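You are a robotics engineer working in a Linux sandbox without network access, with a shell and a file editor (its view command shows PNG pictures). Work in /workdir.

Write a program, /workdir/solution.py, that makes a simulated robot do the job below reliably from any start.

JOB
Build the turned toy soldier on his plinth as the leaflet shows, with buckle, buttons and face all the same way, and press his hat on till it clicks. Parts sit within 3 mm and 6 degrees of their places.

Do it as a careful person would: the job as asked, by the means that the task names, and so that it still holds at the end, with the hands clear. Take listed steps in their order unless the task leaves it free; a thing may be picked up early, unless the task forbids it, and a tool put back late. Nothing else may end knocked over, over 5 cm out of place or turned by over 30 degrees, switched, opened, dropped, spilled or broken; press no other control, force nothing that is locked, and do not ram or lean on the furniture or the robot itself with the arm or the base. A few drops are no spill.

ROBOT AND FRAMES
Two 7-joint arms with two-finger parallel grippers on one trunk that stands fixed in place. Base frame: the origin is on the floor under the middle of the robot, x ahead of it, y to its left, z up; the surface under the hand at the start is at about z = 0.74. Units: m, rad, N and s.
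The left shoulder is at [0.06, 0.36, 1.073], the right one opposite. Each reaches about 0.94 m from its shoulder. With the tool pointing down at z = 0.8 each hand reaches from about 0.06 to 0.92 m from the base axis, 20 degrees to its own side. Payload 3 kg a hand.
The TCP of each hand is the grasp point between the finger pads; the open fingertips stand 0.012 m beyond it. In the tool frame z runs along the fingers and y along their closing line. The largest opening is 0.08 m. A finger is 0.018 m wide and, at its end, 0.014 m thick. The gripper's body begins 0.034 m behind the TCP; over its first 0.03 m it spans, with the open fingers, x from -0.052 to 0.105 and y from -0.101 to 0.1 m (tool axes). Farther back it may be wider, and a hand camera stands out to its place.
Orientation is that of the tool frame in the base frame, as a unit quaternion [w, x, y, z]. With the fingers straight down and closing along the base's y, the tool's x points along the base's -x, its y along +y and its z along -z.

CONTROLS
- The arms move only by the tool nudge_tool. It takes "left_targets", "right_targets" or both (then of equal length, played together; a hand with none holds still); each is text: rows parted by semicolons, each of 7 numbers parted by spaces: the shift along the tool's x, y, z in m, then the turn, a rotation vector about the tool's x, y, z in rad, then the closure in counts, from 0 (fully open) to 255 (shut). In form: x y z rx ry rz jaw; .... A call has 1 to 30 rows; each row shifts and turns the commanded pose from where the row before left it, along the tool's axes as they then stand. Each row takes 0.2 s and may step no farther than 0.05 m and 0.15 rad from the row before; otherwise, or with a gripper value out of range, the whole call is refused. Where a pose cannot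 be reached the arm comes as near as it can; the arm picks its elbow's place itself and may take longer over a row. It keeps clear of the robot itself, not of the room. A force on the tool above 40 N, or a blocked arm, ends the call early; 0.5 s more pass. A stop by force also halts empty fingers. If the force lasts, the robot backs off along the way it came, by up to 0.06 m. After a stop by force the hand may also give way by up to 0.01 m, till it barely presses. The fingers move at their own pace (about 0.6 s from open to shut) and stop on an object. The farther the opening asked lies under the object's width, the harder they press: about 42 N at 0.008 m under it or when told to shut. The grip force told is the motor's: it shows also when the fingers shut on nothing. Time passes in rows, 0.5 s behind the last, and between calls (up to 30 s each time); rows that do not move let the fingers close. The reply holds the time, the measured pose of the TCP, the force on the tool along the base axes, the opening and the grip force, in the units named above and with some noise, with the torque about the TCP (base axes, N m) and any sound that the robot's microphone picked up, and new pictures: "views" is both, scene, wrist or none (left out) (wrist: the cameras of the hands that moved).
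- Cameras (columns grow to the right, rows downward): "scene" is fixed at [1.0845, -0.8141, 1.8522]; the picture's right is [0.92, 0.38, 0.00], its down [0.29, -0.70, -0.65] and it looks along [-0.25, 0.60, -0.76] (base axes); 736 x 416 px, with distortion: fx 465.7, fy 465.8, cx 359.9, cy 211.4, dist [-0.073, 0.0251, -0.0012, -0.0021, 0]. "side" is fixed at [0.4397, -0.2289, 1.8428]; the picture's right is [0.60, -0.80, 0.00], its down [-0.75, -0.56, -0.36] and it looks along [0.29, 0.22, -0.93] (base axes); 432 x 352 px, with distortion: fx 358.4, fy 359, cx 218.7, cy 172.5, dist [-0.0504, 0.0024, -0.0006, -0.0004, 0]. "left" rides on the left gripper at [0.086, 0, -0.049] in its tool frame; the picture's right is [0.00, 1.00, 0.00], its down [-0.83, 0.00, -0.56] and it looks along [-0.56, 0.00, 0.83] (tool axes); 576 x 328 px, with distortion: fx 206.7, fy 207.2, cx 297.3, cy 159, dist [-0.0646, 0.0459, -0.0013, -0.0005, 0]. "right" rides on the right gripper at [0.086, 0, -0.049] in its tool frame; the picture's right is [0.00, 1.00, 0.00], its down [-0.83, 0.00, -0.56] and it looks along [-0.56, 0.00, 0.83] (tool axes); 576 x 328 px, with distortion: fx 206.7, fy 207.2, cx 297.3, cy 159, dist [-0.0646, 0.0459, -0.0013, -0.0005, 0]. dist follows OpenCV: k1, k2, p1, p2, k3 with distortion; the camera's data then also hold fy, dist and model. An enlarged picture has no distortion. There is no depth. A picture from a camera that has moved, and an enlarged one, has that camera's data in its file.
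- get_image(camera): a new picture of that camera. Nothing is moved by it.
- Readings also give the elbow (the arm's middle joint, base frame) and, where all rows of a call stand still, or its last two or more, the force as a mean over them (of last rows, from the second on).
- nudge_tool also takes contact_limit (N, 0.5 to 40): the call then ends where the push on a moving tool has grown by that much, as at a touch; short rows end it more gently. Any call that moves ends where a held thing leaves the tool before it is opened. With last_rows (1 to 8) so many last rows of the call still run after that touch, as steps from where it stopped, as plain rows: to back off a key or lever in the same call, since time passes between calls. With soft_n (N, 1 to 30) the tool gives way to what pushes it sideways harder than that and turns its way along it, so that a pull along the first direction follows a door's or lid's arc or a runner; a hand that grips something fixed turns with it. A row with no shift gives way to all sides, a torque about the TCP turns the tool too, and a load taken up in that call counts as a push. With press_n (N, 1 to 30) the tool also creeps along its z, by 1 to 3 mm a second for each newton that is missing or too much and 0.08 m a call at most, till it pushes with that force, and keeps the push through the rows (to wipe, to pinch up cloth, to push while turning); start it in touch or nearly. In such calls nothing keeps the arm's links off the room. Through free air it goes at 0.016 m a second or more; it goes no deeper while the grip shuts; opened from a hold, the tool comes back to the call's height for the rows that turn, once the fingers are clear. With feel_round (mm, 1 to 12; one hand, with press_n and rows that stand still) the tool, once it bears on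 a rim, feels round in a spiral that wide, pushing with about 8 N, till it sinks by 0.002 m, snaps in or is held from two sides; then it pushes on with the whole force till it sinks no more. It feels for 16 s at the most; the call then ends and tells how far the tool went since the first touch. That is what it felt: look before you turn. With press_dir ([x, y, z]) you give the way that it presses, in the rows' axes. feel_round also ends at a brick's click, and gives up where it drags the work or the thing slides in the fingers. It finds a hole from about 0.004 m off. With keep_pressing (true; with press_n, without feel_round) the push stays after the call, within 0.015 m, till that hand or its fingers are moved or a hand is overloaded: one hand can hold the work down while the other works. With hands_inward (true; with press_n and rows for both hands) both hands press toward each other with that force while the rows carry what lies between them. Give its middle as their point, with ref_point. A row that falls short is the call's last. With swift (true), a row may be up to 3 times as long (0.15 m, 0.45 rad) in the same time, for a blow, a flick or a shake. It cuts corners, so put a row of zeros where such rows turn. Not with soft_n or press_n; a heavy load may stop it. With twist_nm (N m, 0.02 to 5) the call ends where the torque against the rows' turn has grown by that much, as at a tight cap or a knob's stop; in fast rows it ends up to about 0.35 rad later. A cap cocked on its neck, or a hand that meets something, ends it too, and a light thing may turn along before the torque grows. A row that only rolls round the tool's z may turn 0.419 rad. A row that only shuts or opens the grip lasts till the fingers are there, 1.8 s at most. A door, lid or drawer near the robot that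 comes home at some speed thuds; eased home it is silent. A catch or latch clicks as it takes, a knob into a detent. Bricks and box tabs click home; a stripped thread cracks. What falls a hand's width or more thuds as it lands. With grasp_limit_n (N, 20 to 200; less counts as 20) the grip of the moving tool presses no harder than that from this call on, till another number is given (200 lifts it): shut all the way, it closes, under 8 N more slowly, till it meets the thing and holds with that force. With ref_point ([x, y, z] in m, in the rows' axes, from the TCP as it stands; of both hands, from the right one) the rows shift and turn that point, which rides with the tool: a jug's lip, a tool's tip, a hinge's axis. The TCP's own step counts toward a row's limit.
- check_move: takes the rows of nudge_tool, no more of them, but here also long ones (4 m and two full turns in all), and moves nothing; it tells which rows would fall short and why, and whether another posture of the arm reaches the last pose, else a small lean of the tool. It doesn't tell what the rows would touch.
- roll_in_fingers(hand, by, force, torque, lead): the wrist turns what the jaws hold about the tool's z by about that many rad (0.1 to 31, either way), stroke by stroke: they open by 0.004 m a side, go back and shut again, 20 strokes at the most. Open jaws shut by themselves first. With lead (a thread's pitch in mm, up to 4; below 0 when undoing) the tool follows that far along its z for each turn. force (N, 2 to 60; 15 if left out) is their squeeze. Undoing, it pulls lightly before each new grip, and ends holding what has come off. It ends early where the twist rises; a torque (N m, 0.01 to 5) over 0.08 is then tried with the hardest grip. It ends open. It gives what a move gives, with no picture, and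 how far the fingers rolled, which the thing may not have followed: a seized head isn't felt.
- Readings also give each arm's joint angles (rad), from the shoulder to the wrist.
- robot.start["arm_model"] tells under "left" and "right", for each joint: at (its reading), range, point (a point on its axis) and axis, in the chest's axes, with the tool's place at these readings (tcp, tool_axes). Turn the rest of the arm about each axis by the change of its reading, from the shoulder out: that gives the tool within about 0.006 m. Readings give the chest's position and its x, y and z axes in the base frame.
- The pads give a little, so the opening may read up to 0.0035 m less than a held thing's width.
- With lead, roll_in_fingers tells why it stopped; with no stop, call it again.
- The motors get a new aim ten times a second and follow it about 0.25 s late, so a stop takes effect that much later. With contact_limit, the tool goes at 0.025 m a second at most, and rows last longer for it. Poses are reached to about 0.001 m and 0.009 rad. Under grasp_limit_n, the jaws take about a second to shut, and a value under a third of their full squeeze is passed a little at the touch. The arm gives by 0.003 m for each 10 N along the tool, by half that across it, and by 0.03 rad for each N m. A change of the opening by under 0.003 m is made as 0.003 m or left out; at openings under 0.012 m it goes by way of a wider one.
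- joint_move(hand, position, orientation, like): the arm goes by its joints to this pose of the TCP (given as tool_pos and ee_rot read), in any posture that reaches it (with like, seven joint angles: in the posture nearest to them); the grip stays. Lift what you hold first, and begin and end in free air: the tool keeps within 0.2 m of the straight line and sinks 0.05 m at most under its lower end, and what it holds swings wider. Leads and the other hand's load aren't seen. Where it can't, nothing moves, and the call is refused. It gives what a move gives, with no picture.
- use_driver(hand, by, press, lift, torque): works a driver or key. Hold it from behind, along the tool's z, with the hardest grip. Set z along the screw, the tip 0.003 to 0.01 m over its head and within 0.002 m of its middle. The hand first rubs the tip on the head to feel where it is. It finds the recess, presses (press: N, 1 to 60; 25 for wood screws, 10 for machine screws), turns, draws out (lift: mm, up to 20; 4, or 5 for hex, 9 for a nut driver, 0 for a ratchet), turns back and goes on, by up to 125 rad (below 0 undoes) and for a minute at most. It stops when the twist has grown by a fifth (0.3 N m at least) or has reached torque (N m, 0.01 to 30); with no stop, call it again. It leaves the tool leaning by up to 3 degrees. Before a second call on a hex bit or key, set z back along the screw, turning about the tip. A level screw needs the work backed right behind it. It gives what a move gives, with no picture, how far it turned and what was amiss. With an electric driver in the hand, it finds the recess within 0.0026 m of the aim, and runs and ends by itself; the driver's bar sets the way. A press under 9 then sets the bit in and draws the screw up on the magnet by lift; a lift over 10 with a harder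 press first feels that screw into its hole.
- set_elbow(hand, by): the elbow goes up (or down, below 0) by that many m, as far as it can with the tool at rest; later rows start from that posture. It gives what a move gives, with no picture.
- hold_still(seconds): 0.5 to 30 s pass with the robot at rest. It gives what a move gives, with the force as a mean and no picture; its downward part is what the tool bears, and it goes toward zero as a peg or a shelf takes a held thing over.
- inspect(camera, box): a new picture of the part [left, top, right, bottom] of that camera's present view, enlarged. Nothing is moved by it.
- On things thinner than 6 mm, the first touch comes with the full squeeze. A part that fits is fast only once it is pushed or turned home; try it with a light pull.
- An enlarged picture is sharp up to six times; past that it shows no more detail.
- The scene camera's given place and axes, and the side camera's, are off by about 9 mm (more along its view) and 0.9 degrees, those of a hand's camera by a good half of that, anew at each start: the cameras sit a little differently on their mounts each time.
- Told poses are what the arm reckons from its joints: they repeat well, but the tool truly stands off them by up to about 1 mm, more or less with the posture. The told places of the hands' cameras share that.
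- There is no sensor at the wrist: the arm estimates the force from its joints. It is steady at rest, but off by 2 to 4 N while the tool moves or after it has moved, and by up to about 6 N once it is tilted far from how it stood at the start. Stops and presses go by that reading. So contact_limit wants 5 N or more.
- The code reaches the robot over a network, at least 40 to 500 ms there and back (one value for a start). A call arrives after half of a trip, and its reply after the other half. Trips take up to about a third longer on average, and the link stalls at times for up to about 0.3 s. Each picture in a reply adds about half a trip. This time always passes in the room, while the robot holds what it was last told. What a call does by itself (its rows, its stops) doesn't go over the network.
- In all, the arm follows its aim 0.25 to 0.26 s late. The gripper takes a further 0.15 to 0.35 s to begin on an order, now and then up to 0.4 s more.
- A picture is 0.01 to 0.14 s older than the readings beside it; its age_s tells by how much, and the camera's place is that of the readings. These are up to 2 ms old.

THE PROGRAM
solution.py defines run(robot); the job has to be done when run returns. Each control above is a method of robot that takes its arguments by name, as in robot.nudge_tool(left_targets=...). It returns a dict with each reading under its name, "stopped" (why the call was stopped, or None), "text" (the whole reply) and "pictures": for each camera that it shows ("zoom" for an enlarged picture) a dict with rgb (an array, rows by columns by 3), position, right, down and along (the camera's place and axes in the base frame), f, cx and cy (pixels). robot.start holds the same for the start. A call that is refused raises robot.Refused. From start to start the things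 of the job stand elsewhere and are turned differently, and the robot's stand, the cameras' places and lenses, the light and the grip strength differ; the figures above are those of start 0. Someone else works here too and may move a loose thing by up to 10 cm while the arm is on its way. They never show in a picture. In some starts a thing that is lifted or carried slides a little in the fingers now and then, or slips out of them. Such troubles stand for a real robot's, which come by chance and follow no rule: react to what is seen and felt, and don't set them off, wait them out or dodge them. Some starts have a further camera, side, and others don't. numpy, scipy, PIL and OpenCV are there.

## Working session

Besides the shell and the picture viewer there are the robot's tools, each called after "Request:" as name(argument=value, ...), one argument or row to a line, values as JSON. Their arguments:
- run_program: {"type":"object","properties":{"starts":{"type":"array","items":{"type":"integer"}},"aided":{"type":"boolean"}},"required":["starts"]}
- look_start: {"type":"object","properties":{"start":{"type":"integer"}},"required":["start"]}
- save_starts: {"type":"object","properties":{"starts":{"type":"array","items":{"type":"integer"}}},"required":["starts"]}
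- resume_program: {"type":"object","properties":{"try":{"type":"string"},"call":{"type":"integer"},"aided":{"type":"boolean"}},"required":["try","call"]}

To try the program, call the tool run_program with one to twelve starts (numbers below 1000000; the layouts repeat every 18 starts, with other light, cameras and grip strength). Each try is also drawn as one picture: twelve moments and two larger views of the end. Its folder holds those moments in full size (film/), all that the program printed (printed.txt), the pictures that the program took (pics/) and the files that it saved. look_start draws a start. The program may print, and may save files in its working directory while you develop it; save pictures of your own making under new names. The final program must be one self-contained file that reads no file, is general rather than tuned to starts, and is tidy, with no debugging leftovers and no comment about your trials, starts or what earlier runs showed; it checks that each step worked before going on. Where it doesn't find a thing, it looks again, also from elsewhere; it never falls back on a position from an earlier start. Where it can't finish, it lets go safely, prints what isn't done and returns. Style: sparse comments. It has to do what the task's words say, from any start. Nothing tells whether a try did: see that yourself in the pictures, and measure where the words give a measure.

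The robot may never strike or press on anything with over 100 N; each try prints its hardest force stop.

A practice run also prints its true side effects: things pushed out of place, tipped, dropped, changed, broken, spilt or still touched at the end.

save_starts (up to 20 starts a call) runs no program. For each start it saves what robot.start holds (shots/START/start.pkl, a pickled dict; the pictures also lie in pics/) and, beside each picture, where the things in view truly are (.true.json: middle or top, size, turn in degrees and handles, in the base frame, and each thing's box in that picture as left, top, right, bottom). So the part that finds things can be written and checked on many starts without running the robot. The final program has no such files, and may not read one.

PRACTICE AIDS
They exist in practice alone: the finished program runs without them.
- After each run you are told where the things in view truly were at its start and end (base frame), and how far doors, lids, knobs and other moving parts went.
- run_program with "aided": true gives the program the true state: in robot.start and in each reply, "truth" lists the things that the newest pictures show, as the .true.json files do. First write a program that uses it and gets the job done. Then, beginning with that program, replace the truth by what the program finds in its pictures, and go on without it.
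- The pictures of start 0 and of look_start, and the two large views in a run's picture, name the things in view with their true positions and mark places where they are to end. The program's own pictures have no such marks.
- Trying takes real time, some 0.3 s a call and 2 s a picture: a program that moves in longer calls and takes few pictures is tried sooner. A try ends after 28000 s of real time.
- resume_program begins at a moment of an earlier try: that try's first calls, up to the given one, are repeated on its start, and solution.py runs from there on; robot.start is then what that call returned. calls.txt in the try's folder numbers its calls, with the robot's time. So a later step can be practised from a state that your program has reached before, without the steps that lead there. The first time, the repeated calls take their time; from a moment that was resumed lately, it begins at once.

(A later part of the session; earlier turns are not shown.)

```bash
cd /workdir && cat src/f_hand.py
```

```text
# ---------------------------------------------------------------- one arm, its hand and its camera

class Trouble(Exception):
    """A step did not work out and may be tried anew."""


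def shortest_way(postures, tolls, clear):
    """The shortest chain of clear ways from the first posture to the second, or None."""
    length, checked = np.abs(postures[:, None] - postures).max(-1) + tolls + tolls[:, None], set()
    for _ in range(400):
        cost, onward = dijkstra(length, indices=1, return_predecessors=True)
        if np.isinf(cost[0]):
            break
        way = [0]
        while way[-1] != 1:
            way.append(onward[way[-1]])
        for a, b in sorted(set(zip(way, way[1:])) - checked):
            if not clear(postures[a], postures[b]):
                length[a, b] = length[b, a] = np.inf
                break
            checked.add((a, b))
        else:
            return postures[way[1:]]
    return None


class Hand:
    def __init__(self, robot, name, room):
        self.robot, self.name, self.room = robot, name, room
        start = robot.start
        self.chain = Chain(start["arm_model"][name], pose(start["chest position"], np.array(start["chest axes"]).T))
        self.side = 1 if name == "left" else -1
        self.lens = start["pictures"][name]
        self.mount, self.wood, self.offset = MOUNT, None, np.zeros(3)
        self.jaw, self.opening, self.load, self.held, self.snapped = 0, WIDEST, None, 0.0, False
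        self.partner, self.refused = np.zeros((0, 4)), []
        self.rng = np.random.default_rng(0)
        self.note(start)
        self.aim = self.tcp

    def note(self, reply):
        w, x, y, z = reply[self.name + "_ee_rot"]
        self.told = pose(reply[self.name + "_tool_pos"], Rotation.from_quat([x, y, z, w]).as_matrix())
        self.q = np.array(reply[self.name + "_joint angles"])
        self.width = reply[self.name + "_width"]
        self.force = np.array(reply[self.name + "_wrist_force"])
        self.settled, self.parked = False, False
        self.snapped |= bool(re.search(r"heard:.*(snap|click)", reply["text"]))
        if self.load and "left the tool" in (reply["stopped"] or ""):
            self.load = None
            raise Trouble("the part has slipped out of the fingers")
        return reply["stopped"]

    @property
    def tcp(self):
        """The tool's pose as the camera's readings have it."""
        return shifted(self.told, self.offset)

    # ---- straight moves

    def glide(self, *goals, step=0.02, **options):
        """Moves straight through the goals; returns why it was stopped, if it was."""
        rows, at = [], self.aim
        for goal in goals:
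            turn = rotvec(at[:3, :3].T @ goal[:3, :3])
            shift = goal[:3, 3] - at[:3, 3]
            n = max(1, int(np.ceil(max(np.linalg.norm(shift) / step, np.linalg.norm(turn) / 0.08))))
            for _ in range(n):
                rows.append(np.r_[at[:3, :3].T @ shift / n, turn / n])
                at = at @ pose(rows[-1][:3], rot(rows[-1][3:]))
        for k in range(0, len(rows), 30):
            text = "; ".join(" ".join(f"{v:.6f}" for v in row) + f" {self.jaw}" for row in rows[k:k + 30])
            stopped = self.note(self.robot.nudge_tool(**{self.name + "_targets": text}, **options))
            if stopped:
                self.aim = self.tcp
                return stopped
        self.aim = at
        return None

    def move(self, *goals, **options):
        stopped = self.glide(*goals, **options)
        if stopped:
            raise Trouble(stopped)

    def home_in(self, goal, point=np.zeros(3)):
        """Moves on till the point of the tool truly stands where the goal has it."""
        self.move(goal, step=0.008)
        for _ in range(3):
            miss = apply(goal, point) - apply(self.tcp, point)
            if np.linalg.norm(miss) < 0.6 * MM or np.linalg.norm(miss) > 0.005:
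                break
            self.move(shifted(self.aim, 0.7 * miss))

    def open_to(self, width, **options):
        before, self.jaw = self.jaw, int(np.clip(round(255 * (1 - width / WIDEST)), 0, 255))
        if self.jaw != before:
            self.glide(self.aim, **options)

    def withdraw(self):
        """Backs out of a tight place after a mishap, and finds out whether the load is still there."""
        self.settled = False
        self.settle()
        self.aim = self.tcp
        if self.width < 0.6 * self.held:
            self.load = None
        if not self.load and self.width < self.opening:
            self.open_to(self.opening)
        for _ in range(3):
            if not self.free(self.q[None])[0]:
                self.glide(shifted(self.aim, 0.03 * UP) if self.load else backed(self.aim, 0.025), step=0.004)

    def settle(self):
        if not self.settled:
            self.note(self.robot.hold_still(seconds=0.5))
            self.settled = True

    # ---- moves by the joints

    def postures(self, targets, tries=10, travel=0.15):
        """The best clear posture for each target, and its cost (infinite if there is none)."""
        chain, n = self.chain, len(targets)
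        seeds = np.tile(self.q, (n, tries, 1))
        seeds[:, 1:] = self.rng.uniform((-0.9, 0, -1.2, 1.0, -2.6, 0, -3.4), (0.9, 1, 1.2, 2.2, 2.6, 1.3, 1.8),
                                        (n, tries - 1, 7))
        seeds[:, 1:4, :6] = (0.3, 0.6, 0.0, 1.6, 0.0, 0.8)
        seeds[:, 1:4, 6] = (0.5, -1.3, -3.0)
        q, reached = chain.solve(np.repeat(targets, tries, 0), seeds.reshape(-1, 7))
        cost = np.full(len(q), np.inf)
        if reached.any():
            cost[reached] = self.posture_cost(q[reached]) + travel * np.abs(q[reached] - self.q).max(1)
        q, cost = q.reshape(n, tries, 7), cost.reshape(n, tries)
        best = cost.argmin(1)
        return q[np.arange(n), best], cost[np.arange(n), best]

    def arm_gap(self, q):
        """How far the arm's links stay from the room, the parked arm and refused postures; and the tool's poses."""
        balls, T = arm_balls(self.chain, q)
        gap = (self.room.gap(balls[:, :-3, :3], far=0.15) - balls[:, :-3, 3]).min(1)
        apart = np.linalg.norm(balls[:, :, None, :3] - self.partner[:, :3], axis=-1) - balls[:, :, None, 3] - self.partner[:, 3]
        for posture in self.refused:
            gap = np.minimum(gap, 0.04 * np.abs(q - posture).max(1))
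        return np.minimum(gap, apart.min((1, 2), initial=1.0)), T

    def posture_cost(self, q):
        gap = self.arm_gap(q)[0]
        room = np.minimum(q - self.chain.low, self.chain.high - q)
        cost = (np.maximum(0.35 - room, 0) ** 2).sum(1) * 12 + 3 * np.maximum(0.95 - q[:, 3], 0) ** 2
        cost += 0.25 * q[:, 2] ** 2 + 0.05 * q[:, 4] ** 2 + 20 * np.maximum(0.05 - gap, 0)
        return np.where(gap > 0.008, cost, np.inf)

    def body(self, dense=True):
        points = [PALM_POINTS[dense], finger_points(self.width, dense)]
        if self.load:
            points.append(apply(self.load.T, self.load.shape.spots[::5 if dense else 30, :3]))
        return np.concatenate(points)

    def way_clear(self, a, b, wary=False):
        """Whether the way between two postures is clear, or at least no tighter than near its ends.

        A wary way also keeps the load well over the table."""
        travelled = np.linspace(0, np.abs(b - a).max(), int(np.abs(b - a).max() / 0.04) + 2)
        arm, T = self.arm_gap(np.linspace(a, b, len(travelled)))
        inside = within(self.room.top, T[:, :3, 3]) if wary else np.zeros(1)
        if inside.min() < min(inside[0], inside[-1], 0.1) - 0.015:
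            return False
        for dense in (False, True):
            gap = np.minimum(arm + 0.01, self.room.gap(spread(T, self.body(dense))).min(1))
            wanted = np.minimum(gap[0] + 0.05 * travelled, gap[-1] + 0.05 * travelled[::-1]) - 0.002
            if (gap < np.minimum(wanted, 0.022) - (0 if dense else 0.02)).any():
                return False
        return True

    def waypoints(self, ends):
        """Free postures above both ends of a way and between them, and some scattered about those."""
        frames, raised = self.chain.forward(ends)[0], []
        for rise, back, T in itertools.product((0.04, 0.08, 0.14, 0.2, 0.28), (0.0, 0.5, 1.0), frames):
            raised.append(shifted(T, rise * (UP + back * unit((self.chain.shoulder - T[:3, 3]) * [1, 1, 0]))))
        q, reached = self.chain.solve(np.array(raised), np.tile(ends, (15, 1)))
        between = np.tile(np.linspace(*ends, 6)[1:-1], (4, 1))
        frames = self.chain.forward(between)[0]
        line = np.linspace(*self.chain.forward(ends)[0][:, :3, 3], 6)[1:-1]
        frames[:, :3, 3] = np.concatenate([line + rise * UP for rise in (0.03, 0.08, 0.14, 0.22)])
        between, found = self.chain.solve(frames, between)
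        scattered = np.linspace(*ends, 60)[self.rng.permutation(60)] + self.rng.normal((0, -0.3, 0, 0, 0, 0, 0), 0.25, (60, 7))
        q = np.r_[q[reached], between[found], np.clip(scattered, self.chain.low + 0.15, self.chain.high - 0.15)]
        return q[self.free(q, 0.008) & (q[:, 3] > ELBOW_STRAIGHTEST)][:55]

    def route(self, goal):
        """Postures to pass through on a clear way to the goal posture."""
        if self.way_clear(self.q, goal, bool(self.load)):
            return [goal]
        ends = np.array([self.q, goal])
        for wary in (True, False, False)[not self.load:]:
            stops = np.r_[ends, self.waypoints(ends)]
            places = self.chain.forward(stops)[0][:, :3, 3]
            rise, inside = np.maximum(places[:, 2] - places[:2, 2].max(), 0), within(self.room.top, places) if wary else np.zeros(len(stops))
            good = (rise < 0.32) & (inside > min(*inside[:2], 0.1) - 0.015)
            way = shortest_way(stops[good], 0.15 + 4 * rise[good], partial(self.way_clear, wary=wary))
            if way is not None:
                return way
        raise Trouble(f"no clear way for the {self.name} arm")

    def free(self, q, spare=0.0):
        arm, T = self.arm_gap(q)
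        return (arm > 0.01) & (self.room.gap(spread(T, self.body())).min(1) > 0.012 + spare)

    def swing_to(self, goal, frame=None):
        """Goes by the joints, in halves where the way is long, bowed or refused; tells whether it got there."""
        frames = self.chain.forward(np.linspace(self.q, goal, 9))[0]
        way, span = frames[:, :3, 3], np.abs(goal - self.q).max()
        bow = np.linalg.norm(way - np.linspace(way[0], way[-1], 9), axis=1).max()
        if span < 1.6 and bow < 0.1 and way[:, 2].min() > way[::8, 2].min() - 0.03:
            aim = frames[-1] if frame is None else frame
            x, y, z, w = Rotation.from_matrix(aim[:3, :3]).as_quat().tolist()
            try:
                stopped = self.note(self.robot.joint_move(hand=self.name, position=(aim[:3, 3] - self.offset).tolist(),
                                                          orientation=[w, x, y, z], like=goal.tolist()))
            except self.robot.Refused:
                if span < 0.5:
                    self.refused.append(goal)
                    return False
            else:
                self.aim = self.tcp if stopped else aim
                if stopped:
                    raise Trouble(stopped)
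                return frame is not None or np.abs(goal - self.q).max() < 0.2
        return self.swing_to((self.q + goal) / 2) and self.swing_to(goal, frame)

    def travel(self, target, near=None):
        for _ in range(5):
            q, reached = (None, [False]) if near is None else self.chain.solve(target[None], near[None], margin=0.02)
            if not reached[0] or any(np.abs(q - posture).max() < 0.1 for posture in self.refused):
                q, cost = self.postures(target[None], 24)
                if np.isinf(cost[0]):
                    break
            *stops, goal = self.route(q[0])
            if all(self.swing_to(stop) for stop in stops) and self.swing_to(goal, target):
                return
        raise Trouble(f"out of the {self.name} arm's reach")

    def park(self):
        if not self.parked:
            self.travel(pose((0.37, 0.34 * self.side, 1.07), DOWN))
            self.parked = True

    # ---- pictures

    def pixel(self, point):
        """Where a point lies in the camera's whole picture, and how far off it is."""
        x, y, z = apply(inv(self.tcp @ self.mount), point)
        r2 = min((x * x + y * y) / z ** 2, 1.5)
        gain = (1 + self.lens["dist"][0] * r2 + self.lens["dist"][1] * r2 ** 2) * self.lens["f"] / z
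        return np.array([self.lens["cx"] + gain * x, self.lens["cy"] + gain * y]), z

    def snap(self, point, radius, skip=()):
        """An enlarged picture of the ball of that radius round the point."""
        self.settle()
        centre, depth = self.pixel(point)
        size = np.array(self.lens["rgb"].shape[1::-1]) - 1
        half = size / 2 / np.clip(size[1] / 2 / (self.lens["f"] * radius / max(depth, 0.02)), 1, 6)
        centre = np.clip(centre, half, size - half)
        return self.picture([*(centre - half), *(centre + half)], skip)

    def picture(self, window=None, skip=()):
        self.settle()
        window = window or [0, 0, *(np.array(self.lens["rgb"].shape[1::-1]) - 1)]
        shot = self.robot.inspect(camera=self.name, box=[int(round(v)) for v in window])["pictures"]["zoom"]
        tool = pose(shot["position"], squared(np.c_[shot["right"], shot["down"], shot["along"]])) @ inv(MOUNT)
        self.aim = shifted(self.aim, tool[:3, 3] - self.tcp[:3, 3])
        self.offset = tool[:3, 3] - self.told[:3, 3]
        blockers = [(fingers_shape(round(self.width / MM)), tool)]
        blockers += [(t.shape, t.T) for t in self.room.things if t not in skip and t.kind not in FLAT]
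        blockers += [(RACK, t.T) for t in self.room.things if t.kind == "head board"]
        if self.load and self.load not in skip:
            blockers.append((self.load.shape, tool @ self.load.T))
        return View(shot["rgb"], shot["f"], (shot["cx"], shot["cy"]), tool @ self.mount, blockers, self.wood, tool)

    def viewpoint(self, point, distance, yaw, lean):
        """The tool's pose for a look at the point along a line that leans from the vertical."""
        R = rot_z(yaw) @ rot_y(CAMERA_PITCH - lean) @ DOWN
        sight = rot_z(yaw) @ [np.sin(lean), 0, -np.cos(lean)]
        return pose(point - distance * sight - R @ self.mount[:3, 3], R)

    def look_at(self, thing, earlier, leans=(12, 35, 52), front=False, skip=()):
        """Goes where the thing, or its front, shows well and from a new side, and takes a picture of it."""
        point, size = thing.middle, thing.shape.size
        tools = np.array([self.viewpoint(point, distance + size, yaw * DEG, lean * DEG) for distance in (0.135, 0.19)
                          for lean in leans for yaw in range(0, 360, 30)])
        eyes = (tools @ self.mount)[:, :3, 3]
        q, cost = self.postures(tools, 5)
        cost += 8 * np.linalg.norm(eyes - point, axis=1) + 2 * abs(unit(eyes - point)[:, 2] - 0.78)
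        cost += 3 * (1 + unit(eyes - point) @ thing.T[:3, 1]) * front
        if earlier:
            apart = np.arccos(np.clip(unit(eyes - point) @ unit(np.array([v.camera[:3, 3] for v in earlier]) - point).T, -1, 1))
            cost += 3 * np.maximum(1.1 - apart.min(1), 0)
        probes = apply(thing.T, thing.shape.corners[::len(thing.shape.corners) // 20])
        for k in np.argsort(cost)[:20]:
            covered = [hidden(probes, eyes[k], RACK if t.kind == "head board" else t.shape, t.T, 0.0)
                       for t in self.room.things if t is not thing and t.kind != "body board"]
            cost[k] += 4 * np.any(covered, axis=0).mean() - 100 if self.free(q[k][None])[0] else np.inf
        if cost.min() > 0:
            raise Trouble(f"no place to look at the {thing.kind} from")
        self.travel(tools[cost.argmin()], q[cost.argmin()])
        return self.snap(point, size + 0.012, [thing, *skip])
```

```bash
cd /workdir && cat src/g_plan.py
```

```text
# ---------------------------------------------------------------- choosing a grip

@dataclass
class Grips:
    """Tool poses in the part's frame, by turn and by place on the pads, and how poor a hold each is."""
    poses: np.ndarray
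    cost: np.ndarray
    width: float
    opening: float


@lru_cache(None)
def side_grips(kind, band=0, rough=False):
    """A rough grip may press on buckle, buttons or nose; it will do to shift a part, but not to build it in."""
    low, high, width = KINDS[kind].bands[band]
    fold = KINDS[kind].fold
    sides = [a for a in range(0, 360 // fold, 15) if fold == 2 or rough or abs(a % 180 - 90) <= 30] if fold else [0]
    steepest = 150 if rough or not fold else 70
    middles = np.array([(x, 0, z) for x in (-5, -2.5, 0, 2.5, 5) for z in np.arange(3, 11.1)])
    line = np.linspace(low - high, high - low, 21)[:, None] / 2
    poses, costs = [], []
    for side, pitch in itertools.product(sides, range(-steepest, steepest + 1, 10)):
        R = rot_z(side * DEG) @ rot_y(pitch * DEG) @ DOWN
        p = middles[:, None] + line * R[2]
        held = ((abs(p[..., 0]) < 7.5) & (p[..., 2] > -5) & (p[..., 2] < 10.5)).mean(1) * (high - low)
        poses.append([pose(((low + high) / 2 * UP - R @ m) * MM, R) for m in middles])
        cost = 1.2 * (1 - held / (high - low)) + 0.03 * np.hypot(middles[:, 0], middles[:, 2] - 3)
        cost += fold == 1 and abs(side % 180 - 90) > 30
        if not rough:
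            _, down, along = apply(inv(poses[-1][0] @ MOUNT), -0.03 * UP)
            cost += 0.15 * (pitch * DEG) ** 2 + 4 * max(np.arctan2(-down, along) - 0.45, 0)
        cost[(held < min(4.0, 0.9 * (high - low))) | (middles[:, 0] != 0) & (pitch == 0)] = np.inf
        costs.append(cost)
    return Grips(np.array(poses), np.array(costs), width * MM, (width + (10 if fold == 1 else 7)) * MM)


def end_grips(kind):
    """Grips that close along the part's axis; the yoke is taken by its plate, beside the peg."""
    length, beside = (0.009, 0.024) if kind == "yoke" else (SHAPES[kind].height, 0.0)
    depths = {"arm": (5, 7, 8, 9, 10), "yoke": (-2, 0, 2, 4, 6)}.get(kind, (3, 6, 9, 11, 13))
    middles = np.array([(x, 0, z) for x in (-7, -6, -5, -4, -2, 0, 2, 4, 5, 6, 7) for z in depths]) * MM
    turns = [rot_z(a * DEG) @ rot_x(s * np.pi / 2) for s in SIDES for a in (range(0, 360, 20) if beside else [0])]
    poses = [[pose((beside, 0, length / 2) - R @ m, R) for m in middles] for R in turns]
    cost = 150 * np.maximum(abs(middles[:, 0]) + 0.003, middles[:, 2])
    return Grips(np.array(poses), np.tile(cost, (len(turns), 1)), length, min(length + 0.008, WIDEST))


def spins(kind, T, steps=24):
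    """All poses that the part's symmetry makes the same as T."""
    ways_up = [T, T @ pose(SHAPES[kind].height * UP, rot_x(np.pi))] if kind == "leg" and abs(T[2, 2]) < 0.7 else [T]
    return [U @ pose(R=rot_z(a)) for U in ways_up for a in np.linspace(0, 2 * np.pi, KINDS[kind].fold or steps, endpoint=False)]


def turned_about(T, pivot, R):
    return pose(pivot, R) @ pose(-pivot) @ T


def backed(T, by):
    return T @ pose((0, 0, -by))


class Site:
    """The cost of each grip on a thing in any of several poses, worked out closely only on demand."""

    def __init__(self, hand, thing, grips, poses, cost, opening, rise, taking):
        self.hand, self.thing, self.opening, self.rise, self.taking = hand, thing, opening, rise, taking
        self.tools = poses[:, None] @ grips[:, :, None]
        self.cost = cost + np.zeros(self.tools.shape[:3])
        lowest = (self.tools[..., 2, :3] @ finger_points(opening, dense=False).T).min(-1) + self.tools[..., 2, 3]
        self.cost[(self.tools[..., 2, 2] > 0.2) | (lowest < TABLE + CLEARANCE)] = np.inf
        turn, which = np.nonzero(np.isfinite(self.cost).any(1))
        tools = self.tools[turn, np.where(np.isfinite(self.cost), lowest, 0)[turn, :, which].argmax(1), which]
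        clear = hand.room.gap(spread(tools, PALM_POINTS[False]), [thing], far=0.001).min(1) > -0.002
        tools[:, :3, 3] += 0.005 * unit(hand.chain.shoulder - tools[:, :3, 3])
        self.q, reach = np.zeros((*self.cost.shape[::2], 7)), np.full(len(tools), np.inf)
        if clear.any():
            self.q[turn[clear], which[clear]], reach[clear] = hand.postures(tools[clear], 5, travel=0.03)
        for failed in hand.room.mishaps:
            reach += 1.5 * (np.linalg.norm((tools - failed) * (1, 1, 1, 10), axis=(1, 2)) < 0.45)
        self.cost[turn, :, which] += reach[:, None]
        self.tight, self.stage = np.zeros(self.cost.shape), np.zeros(self.cost.shape, int)

    def total(self):
        return self.cost + self.tight + 0.05 * (2 - self.stage)

    def narrow(self):
        """Drops the turns that are no good; tells which are left."""
        kept = np.isfinite(self.cost + self.tight).any((1, 2))
        self.tools, self.cost, self.q, self.tight, self.stage = (
            a[kept] for a in (self.tools, self.cost, self.q, self.tight, self.stage))
        return kept

    def best(self):
        """The index of the cheapest grip and pose that are clear, if there is one."""
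        while np.isfinite(self.total().min()):
            index = np.unravel_index(self.total().argmin(), self.cost.shape)
            if self.stage[index] == 2:
                return index
            self.refine(index)
        return None

    def refine(self, index):
        """First the hand in all grips of that turn at once, then this grip with its ways in and out."""
        if self.stage[index] == 0:
            index = (index[0], np.flatnonzero(np.isfinite(self.cost[index[0], :, index[2]])), index[2])
            gap = self.gaps(self.tools[index])
            gap *= self.hand.chain.solve(self.tools[index], np.tile(self.q[index[::2]], (len(gap), 1)), 12)[1]
        else:
            tool = self.tools[index]
            raised = np.array([shifted(tool, s * self.rise * UP) for s in (0.15, 0.4, 0.7, 1)])
            gap = min(self.gaps(np.array([backed(tool, d) for d in (0, 0.008, 0.018, 0.032, 0.05)])).min(),
                      self.gaps(raised, carrying=True).min())
            gap *= self.hand.chain.solve(np.array([backed(tool, 0.05), raised[-1]]), np.tile(self.q[index[::2]], (2, 1)))[1].all()
        self.tight[index] = np.where(gap > CLEARANCE, 0.5 * (1 - gap / 0.008) ** 2, np.inf)
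        self.stage[index] += 1

    def gaps(self, tools, carrying=False):
        room, thing = self.hand.room, self.thing
        fingers, own = spread(tools, finger_points(self.opening)), self.taking and not carrying
        gap = np.minimum(room.gap(fingers, [thing], far=0.008).min(1), room.palm_gap(tools, [] if own else [thing]) - 0.002)
        return np.where(thing.shape.distance(apply(inv(thing.T), fingers)).min(1) > CLEARANCE, gap, 0) if own else gap


@dataclass
class Plan:
    hand: Hand
    cost: float
    grips: Grips
    opening: float
    take: np.ndarray  # the tool in the frame of the thing as it lies
    grip: np.ndarray  # the tool in the frame of the thing once it is held
    end: np.ndarray
    postures: list
    rough: bool


def plan_move(hand, thing, grips, endings, rise, held=None, opening=None):
    """The best grip that takes the thing and leaves it in one of the end poses for that grip's turn, or None.

    The closing fingers may first turn the thing into the pose that it is held in."""
    starts, opening = spins(thing.kind, thing.T if held is None else held, 72 if opening else 24), opening or grips.opening
    take = Site(hand, thing, grips.poses, np.array([starts]), grips.cost[..., None], opening, 0.03, True)
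    if take.best() is None:
        return None
    poses = grips.poses[take.narrow()]
    ends, extra = endings(poses[:, 0, :3, :3])
    possible = np.where(np.isfinite(take.total()).any(2), 0, np.inf)
    sites = [take, Site(hand, thing, poses, ends, possible[..., None] + extra[:, None], grips.opening, rise, False)]
    for _ in range(3000):
        costs = [site.total() for site in sites]
        total = costs[0].min(2) + costs[1].min(2)
        if np.isinf(total.min()):
            break
        g = np.unravel_index(total.argmin(), total.shape)
        picks = [(*g, cost[g].argmin()) for cost in costs]
        stages = [site.stage[index] for site, index in zip(sites, picks)]
        if min(stages) == 2:
            return Plan(hand, total[g], grips, opening, inv(thing.T) @ take.tools[picks[0]], poses[g], ends[picks[1][::2]],
                        [site.q[index[::2]] for site, index in zip(sites, picks)], held is not None)
        sites[np.argmin(stages)].refine(picks[np.argmin(stages)])
    return None


def plan_onward(hand, endings, rise):
    """The best end pose for the load as it now sits in the fingers, or None."""
    grip = inv(hand.load.T)
    ends, extra = endings(grip[None, :3, :3])
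    site = Site(hand, Thing(hand.load.kind, hand.tcp @ hand.load.T), grip[None, None], ends, extra, hand.opening, rise, False)
    index = site.best()
    return index and Plan(hand, site.total()[index], None, hand.opening, None, grip, ends[index[::2]],
                          [None, site.q[index[::2]]], False)


def seatings(step, seat, turns):
    """For each turn of a grip: poses to let the part go in, and their costs."""
    drops = (0.001, 0.006, 0.012) if step.depth > 40 else (0.001,)
    ends = np.tile([shifted(T, drop * UP) for drop in drops for T in spins(step.kind, seat)], (len(turns), 1, 1, 1))
    return ends, 40 * (ends[..., 2, 3] - seat[2, 3])


def plan_step(hand, thing, step, seat):
    return plan_move(hand, thing, side_grips(step.kind), partial(seatings, step, seat), step.depth * MM + 0.015)


def free_spots(room, thing, hands):
    """Level places that lie well clear of everything else, within easy reach of all these hands."""
    size, ring = thing.shape.size, np.linspace(0, 2 * np.pi, 16, endpoint=False)
    ring = np.c_[np.cos(ring), np.sin(ring), 0 * ring] * (size + 0.006) + 0.002 * UP
    spots = np.concatenate([plan_grid(z, 0.015).reshape(-1, 3) for z in (TABLE, TABLE + 0.009)])
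    spots = spots[(abs(room.gap(spots[:, None] + ring, [thing]) - 0.002) < 0.001).all(1) & (within(room.top, spots) > size + 0.015)]
    apart = np.min([np.linalg.norm((spots - t.middle)[:, :2], axis=1) - t.shape.size - 0.05 * t.built
                    for t in room.things if t is not thing and t.kind in KINDS], axis=0) - size
    apart = np.minimum(apart, room.gap(spots + 0.03 * UP, [thing], far=0.021) * 4 - 0.014)
    cost = 25 * np.maximum(0.07 - apart, 0) + 8 * np.maximum(spots[:, 1] + 0.2 - room.wall, 0)
    cost += sum(8 * abs(np.linalg.norm((spots - hand.chain.shoulder)[:, :2], axis=1) - 0.62) for hand in hands)
    cost += 2 * np.linalg.norm(spots - thing.middle, axis=1) + 20 * np.maximum(0.07 - within(room.top, spots), 0)
    cost[apart < 0.015] = np.inf
    for _ in range(3):
        if np.isfinite(cost.min()):
            spot = spots[cost.argmin()]
            cost[np.linalg.norm(spots - spot, axis=1) < 0.07] = np.inf
            yield spot


def put_downs(thing, spot, builder, anyhow, turns):
    """For each turn of a grip: poses at the spot with the closing line level, and their costs.

    Best is upright or near enough to fall upright, then lying with the top toward the builder's shoulder."""
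    kind, shape, away = KINDS[thing.kind], thing.shape, unit((spot - builder.chain.shoulder) * (1, 1, 0))
    tools, drops = zip(*[(rot_z(heading(away) + yaw * DEG) @ rot_y(pitch * DEG) @ DOWN, drop) for yaw in range(0, 360, 45)
                         for pitch in range(-40, 81, 10) for drop in (0.0, 0.01)[:1 + anyhow]])
    R = np.array(tools) @ turns.transpose(0, 2, 1)[:, None]
    tilt, fallen = np.round(np.arccos(R[..., 2, 2].clip(-1, 1)) / DEG), thing.T[2, 2] < 0.7
    cost = np.full(tilt.shape, 8.0 if anyhow else np.inf) + tilt / 90
    for rest in [t for t in kind.tilts + kind.fallen if 70 < t < 100 and (fallen or not kind.steady)]:
        lying = 2 + 0.6 * np.arccos((-R[..., 2] @ away).clip(-1, 1)) ** 2 + abs(tilt - rest) / 8
        cost = np.where(abs(tilt - rest) <= 16, lying, cost)
    if kind.steady:
        standing = 1.5 * tilt / kind.steady + 0.3 * (R[..., 0] @ away) ** 2 * (kind.fold == 1)
        cost = np.where(tilt <= kind.steady * (fallen or anyhow), standing, cost)
    poses = np.tile(np.eye(4), (*tilt.shape, 1, 1))
    poses[..., :3, :3], poses[..., :3, 3] = R, spot - R @ shape.middle
    poses[..., 2, 3] = spot[2] + np.where(tilt < 70, 0.001, 0.003) + drops - (R[..., 2, :] @ shape.edges[::5, :3].T).min(-1)
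    return poses, cost + 200 * np.array(drops)


def rough_holds(room, thing):
    """Ways to take the thing, the plainest first: grips, the pose it turns into as the fingers shut, the opening."""
    kind = KINDS[thing.kind]
    families = [side_grips(thing.kind, band, True) for band in range(len(kind.bands))]
    yield from ((grips, thing.T, grips.opening) for grips in families)
    if thing.kind == "yoke" and thing.T[2, 2] < -0.3:
        yield end_grips("yoke"), resting(thing.shape, swing(thing.T[:3, 2], thing.T[:3, 2] * (1, 1, 0)) @ thing.T[:3, :3],
                                         thing.middle, apply(thing.T, thing.shape.corners)[:, 2].min()), 0.045
    if abs(thing.T[2, 2]) < 0.5 and not kind.fold:
        if thing.kind in ("arm", "boot", "leg"):
            axis, grips = thing.T[:3, 2], end_grips(thing.kind)
            yield grips, thing.T, grips.opening
            if abs(axis[2]) < 0.13:
                yield grips, turned_about(thing.T, thing.T[:3, 3], swing(axis, axis * (1, 1, 0))), grips.opening
        for leeway, skew in itertools.product((0.002, 0.012), (15, -15, 30, -30, 45, -45, 58, -58)):
            for grips, (low, high, _) in zip(families, kind.bands):
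                pivot = apply(thing.T, (low + high) / 2 * MM * UP)
                turned_by = [turned_about(thing.T, pivot, rot_z(s * skew * DEG)) for s in (0.5, 1)]
                opening = grips.width / np.cos(skew * DEG) + 0.022 * abs(np.tan(skew * DEG)) + 0.007
                if opening < WIDEST and room.gap(spread(np.array(turned_by), thing.shape.spots[:, :3]), [thing]).min() > -leeway:
                    yield grips, turned_by[1], opening


def plan_shift(hand, thing, builder):
    """A move to a free place where the builder can take the thing well."""
    spots = list(free_spots(hand.room, thing, {hand, builder}))
    for (grips, held, opening), spot in itertools.product(rough_holds(hand.room, thing), spots):
        plan = plan_move(hand, thing, grips, partial(put_downs, thing, spot, builder, False), 0.03, held, opening)
        if plan:
            return plan
    return None


def plan_unload(hand, builder):
    thing = Thing(hand.load.kind, hand.tcp @ hand.load.T)
    for spot in free_spots(hand.room, thing, {hand, builder}):
        plan = plan_onward(hand, partial(put_downs, thing, spot, builder, True), 0.03)
        if plan:
            return plan
    raise Trouble(f"no place to set the {thing.kind} down")


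def centred(lying, grip):
    """How a part will sit in the tool once the fingers have shut on its sides: midway and square to them."""
    axis, point = lying[:3, 2], apply(lying, grip[2, 3] * UP)
    return shifted(turned_about(lying, point, swing(axis, axis * (1, 0, 1))), (0, -point[1], 0))


def side_views(hand, tool, point):
    """Two poses of the tool, near the given one and turned alike, from which the point shows well and from two sides."""
    probes = point + lattice((0.016, 0.016, 0), 0.016) - 0.004 * UP
    blockers = [(fingers_shape(round(hand.width / MM)), np.eye(4)), (hand.load.shape, hand.load.T)]
    best = (0.0, [tool])
    for pitch in (0, 20, -20, 40, -40):
        tools = np.array([shifted(tool @ pose(R=rot_y(pitch * DEG)), shift + 0.03 * UP)
                          for shift in lattice((0.06, 0.06, 0.015), 0.03)])
        q, reached = hand.chain.solve(tools, np.tile(hand.q, (len(tools), 1)), 12)
        worth = 1.0 * (reached & hand.free(q) & hand.free((q + hand.q) / 2))
        for k in np.flatnonzero(worth):
            local = apply(inv(tools[k]), probes)
            seen = apply(inv(hand.mount), local)
            shown = (abs(seen[:, :2]) < seen[:, 2:] * (1.0, 0.62)).all(1)
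            for shape, T in blockers:
                shown &= ~hidden(local, hand.mount[:3, 3], shape, T, 1 * MM)
            worth[k] = shown.mean() * 0.15 / np.linalg.norm(seen, axis=1).mean()
        sights = unit((tools @ hand.mount)[:, :3, 3] - point)
        pairs = np.outer(worth, worth) * np.minimum(np.linalg.norm(sights[:, None] - sights, axis=-1) + 0.01, 0.7)
        best = max(best, (pairs.max(), tools[list(np.unravel_index(pairs.argmax(), pairs.shape))]), key=lambda b: b[0])
        if best[0] > 0.15:
            break
    return best[1]
```

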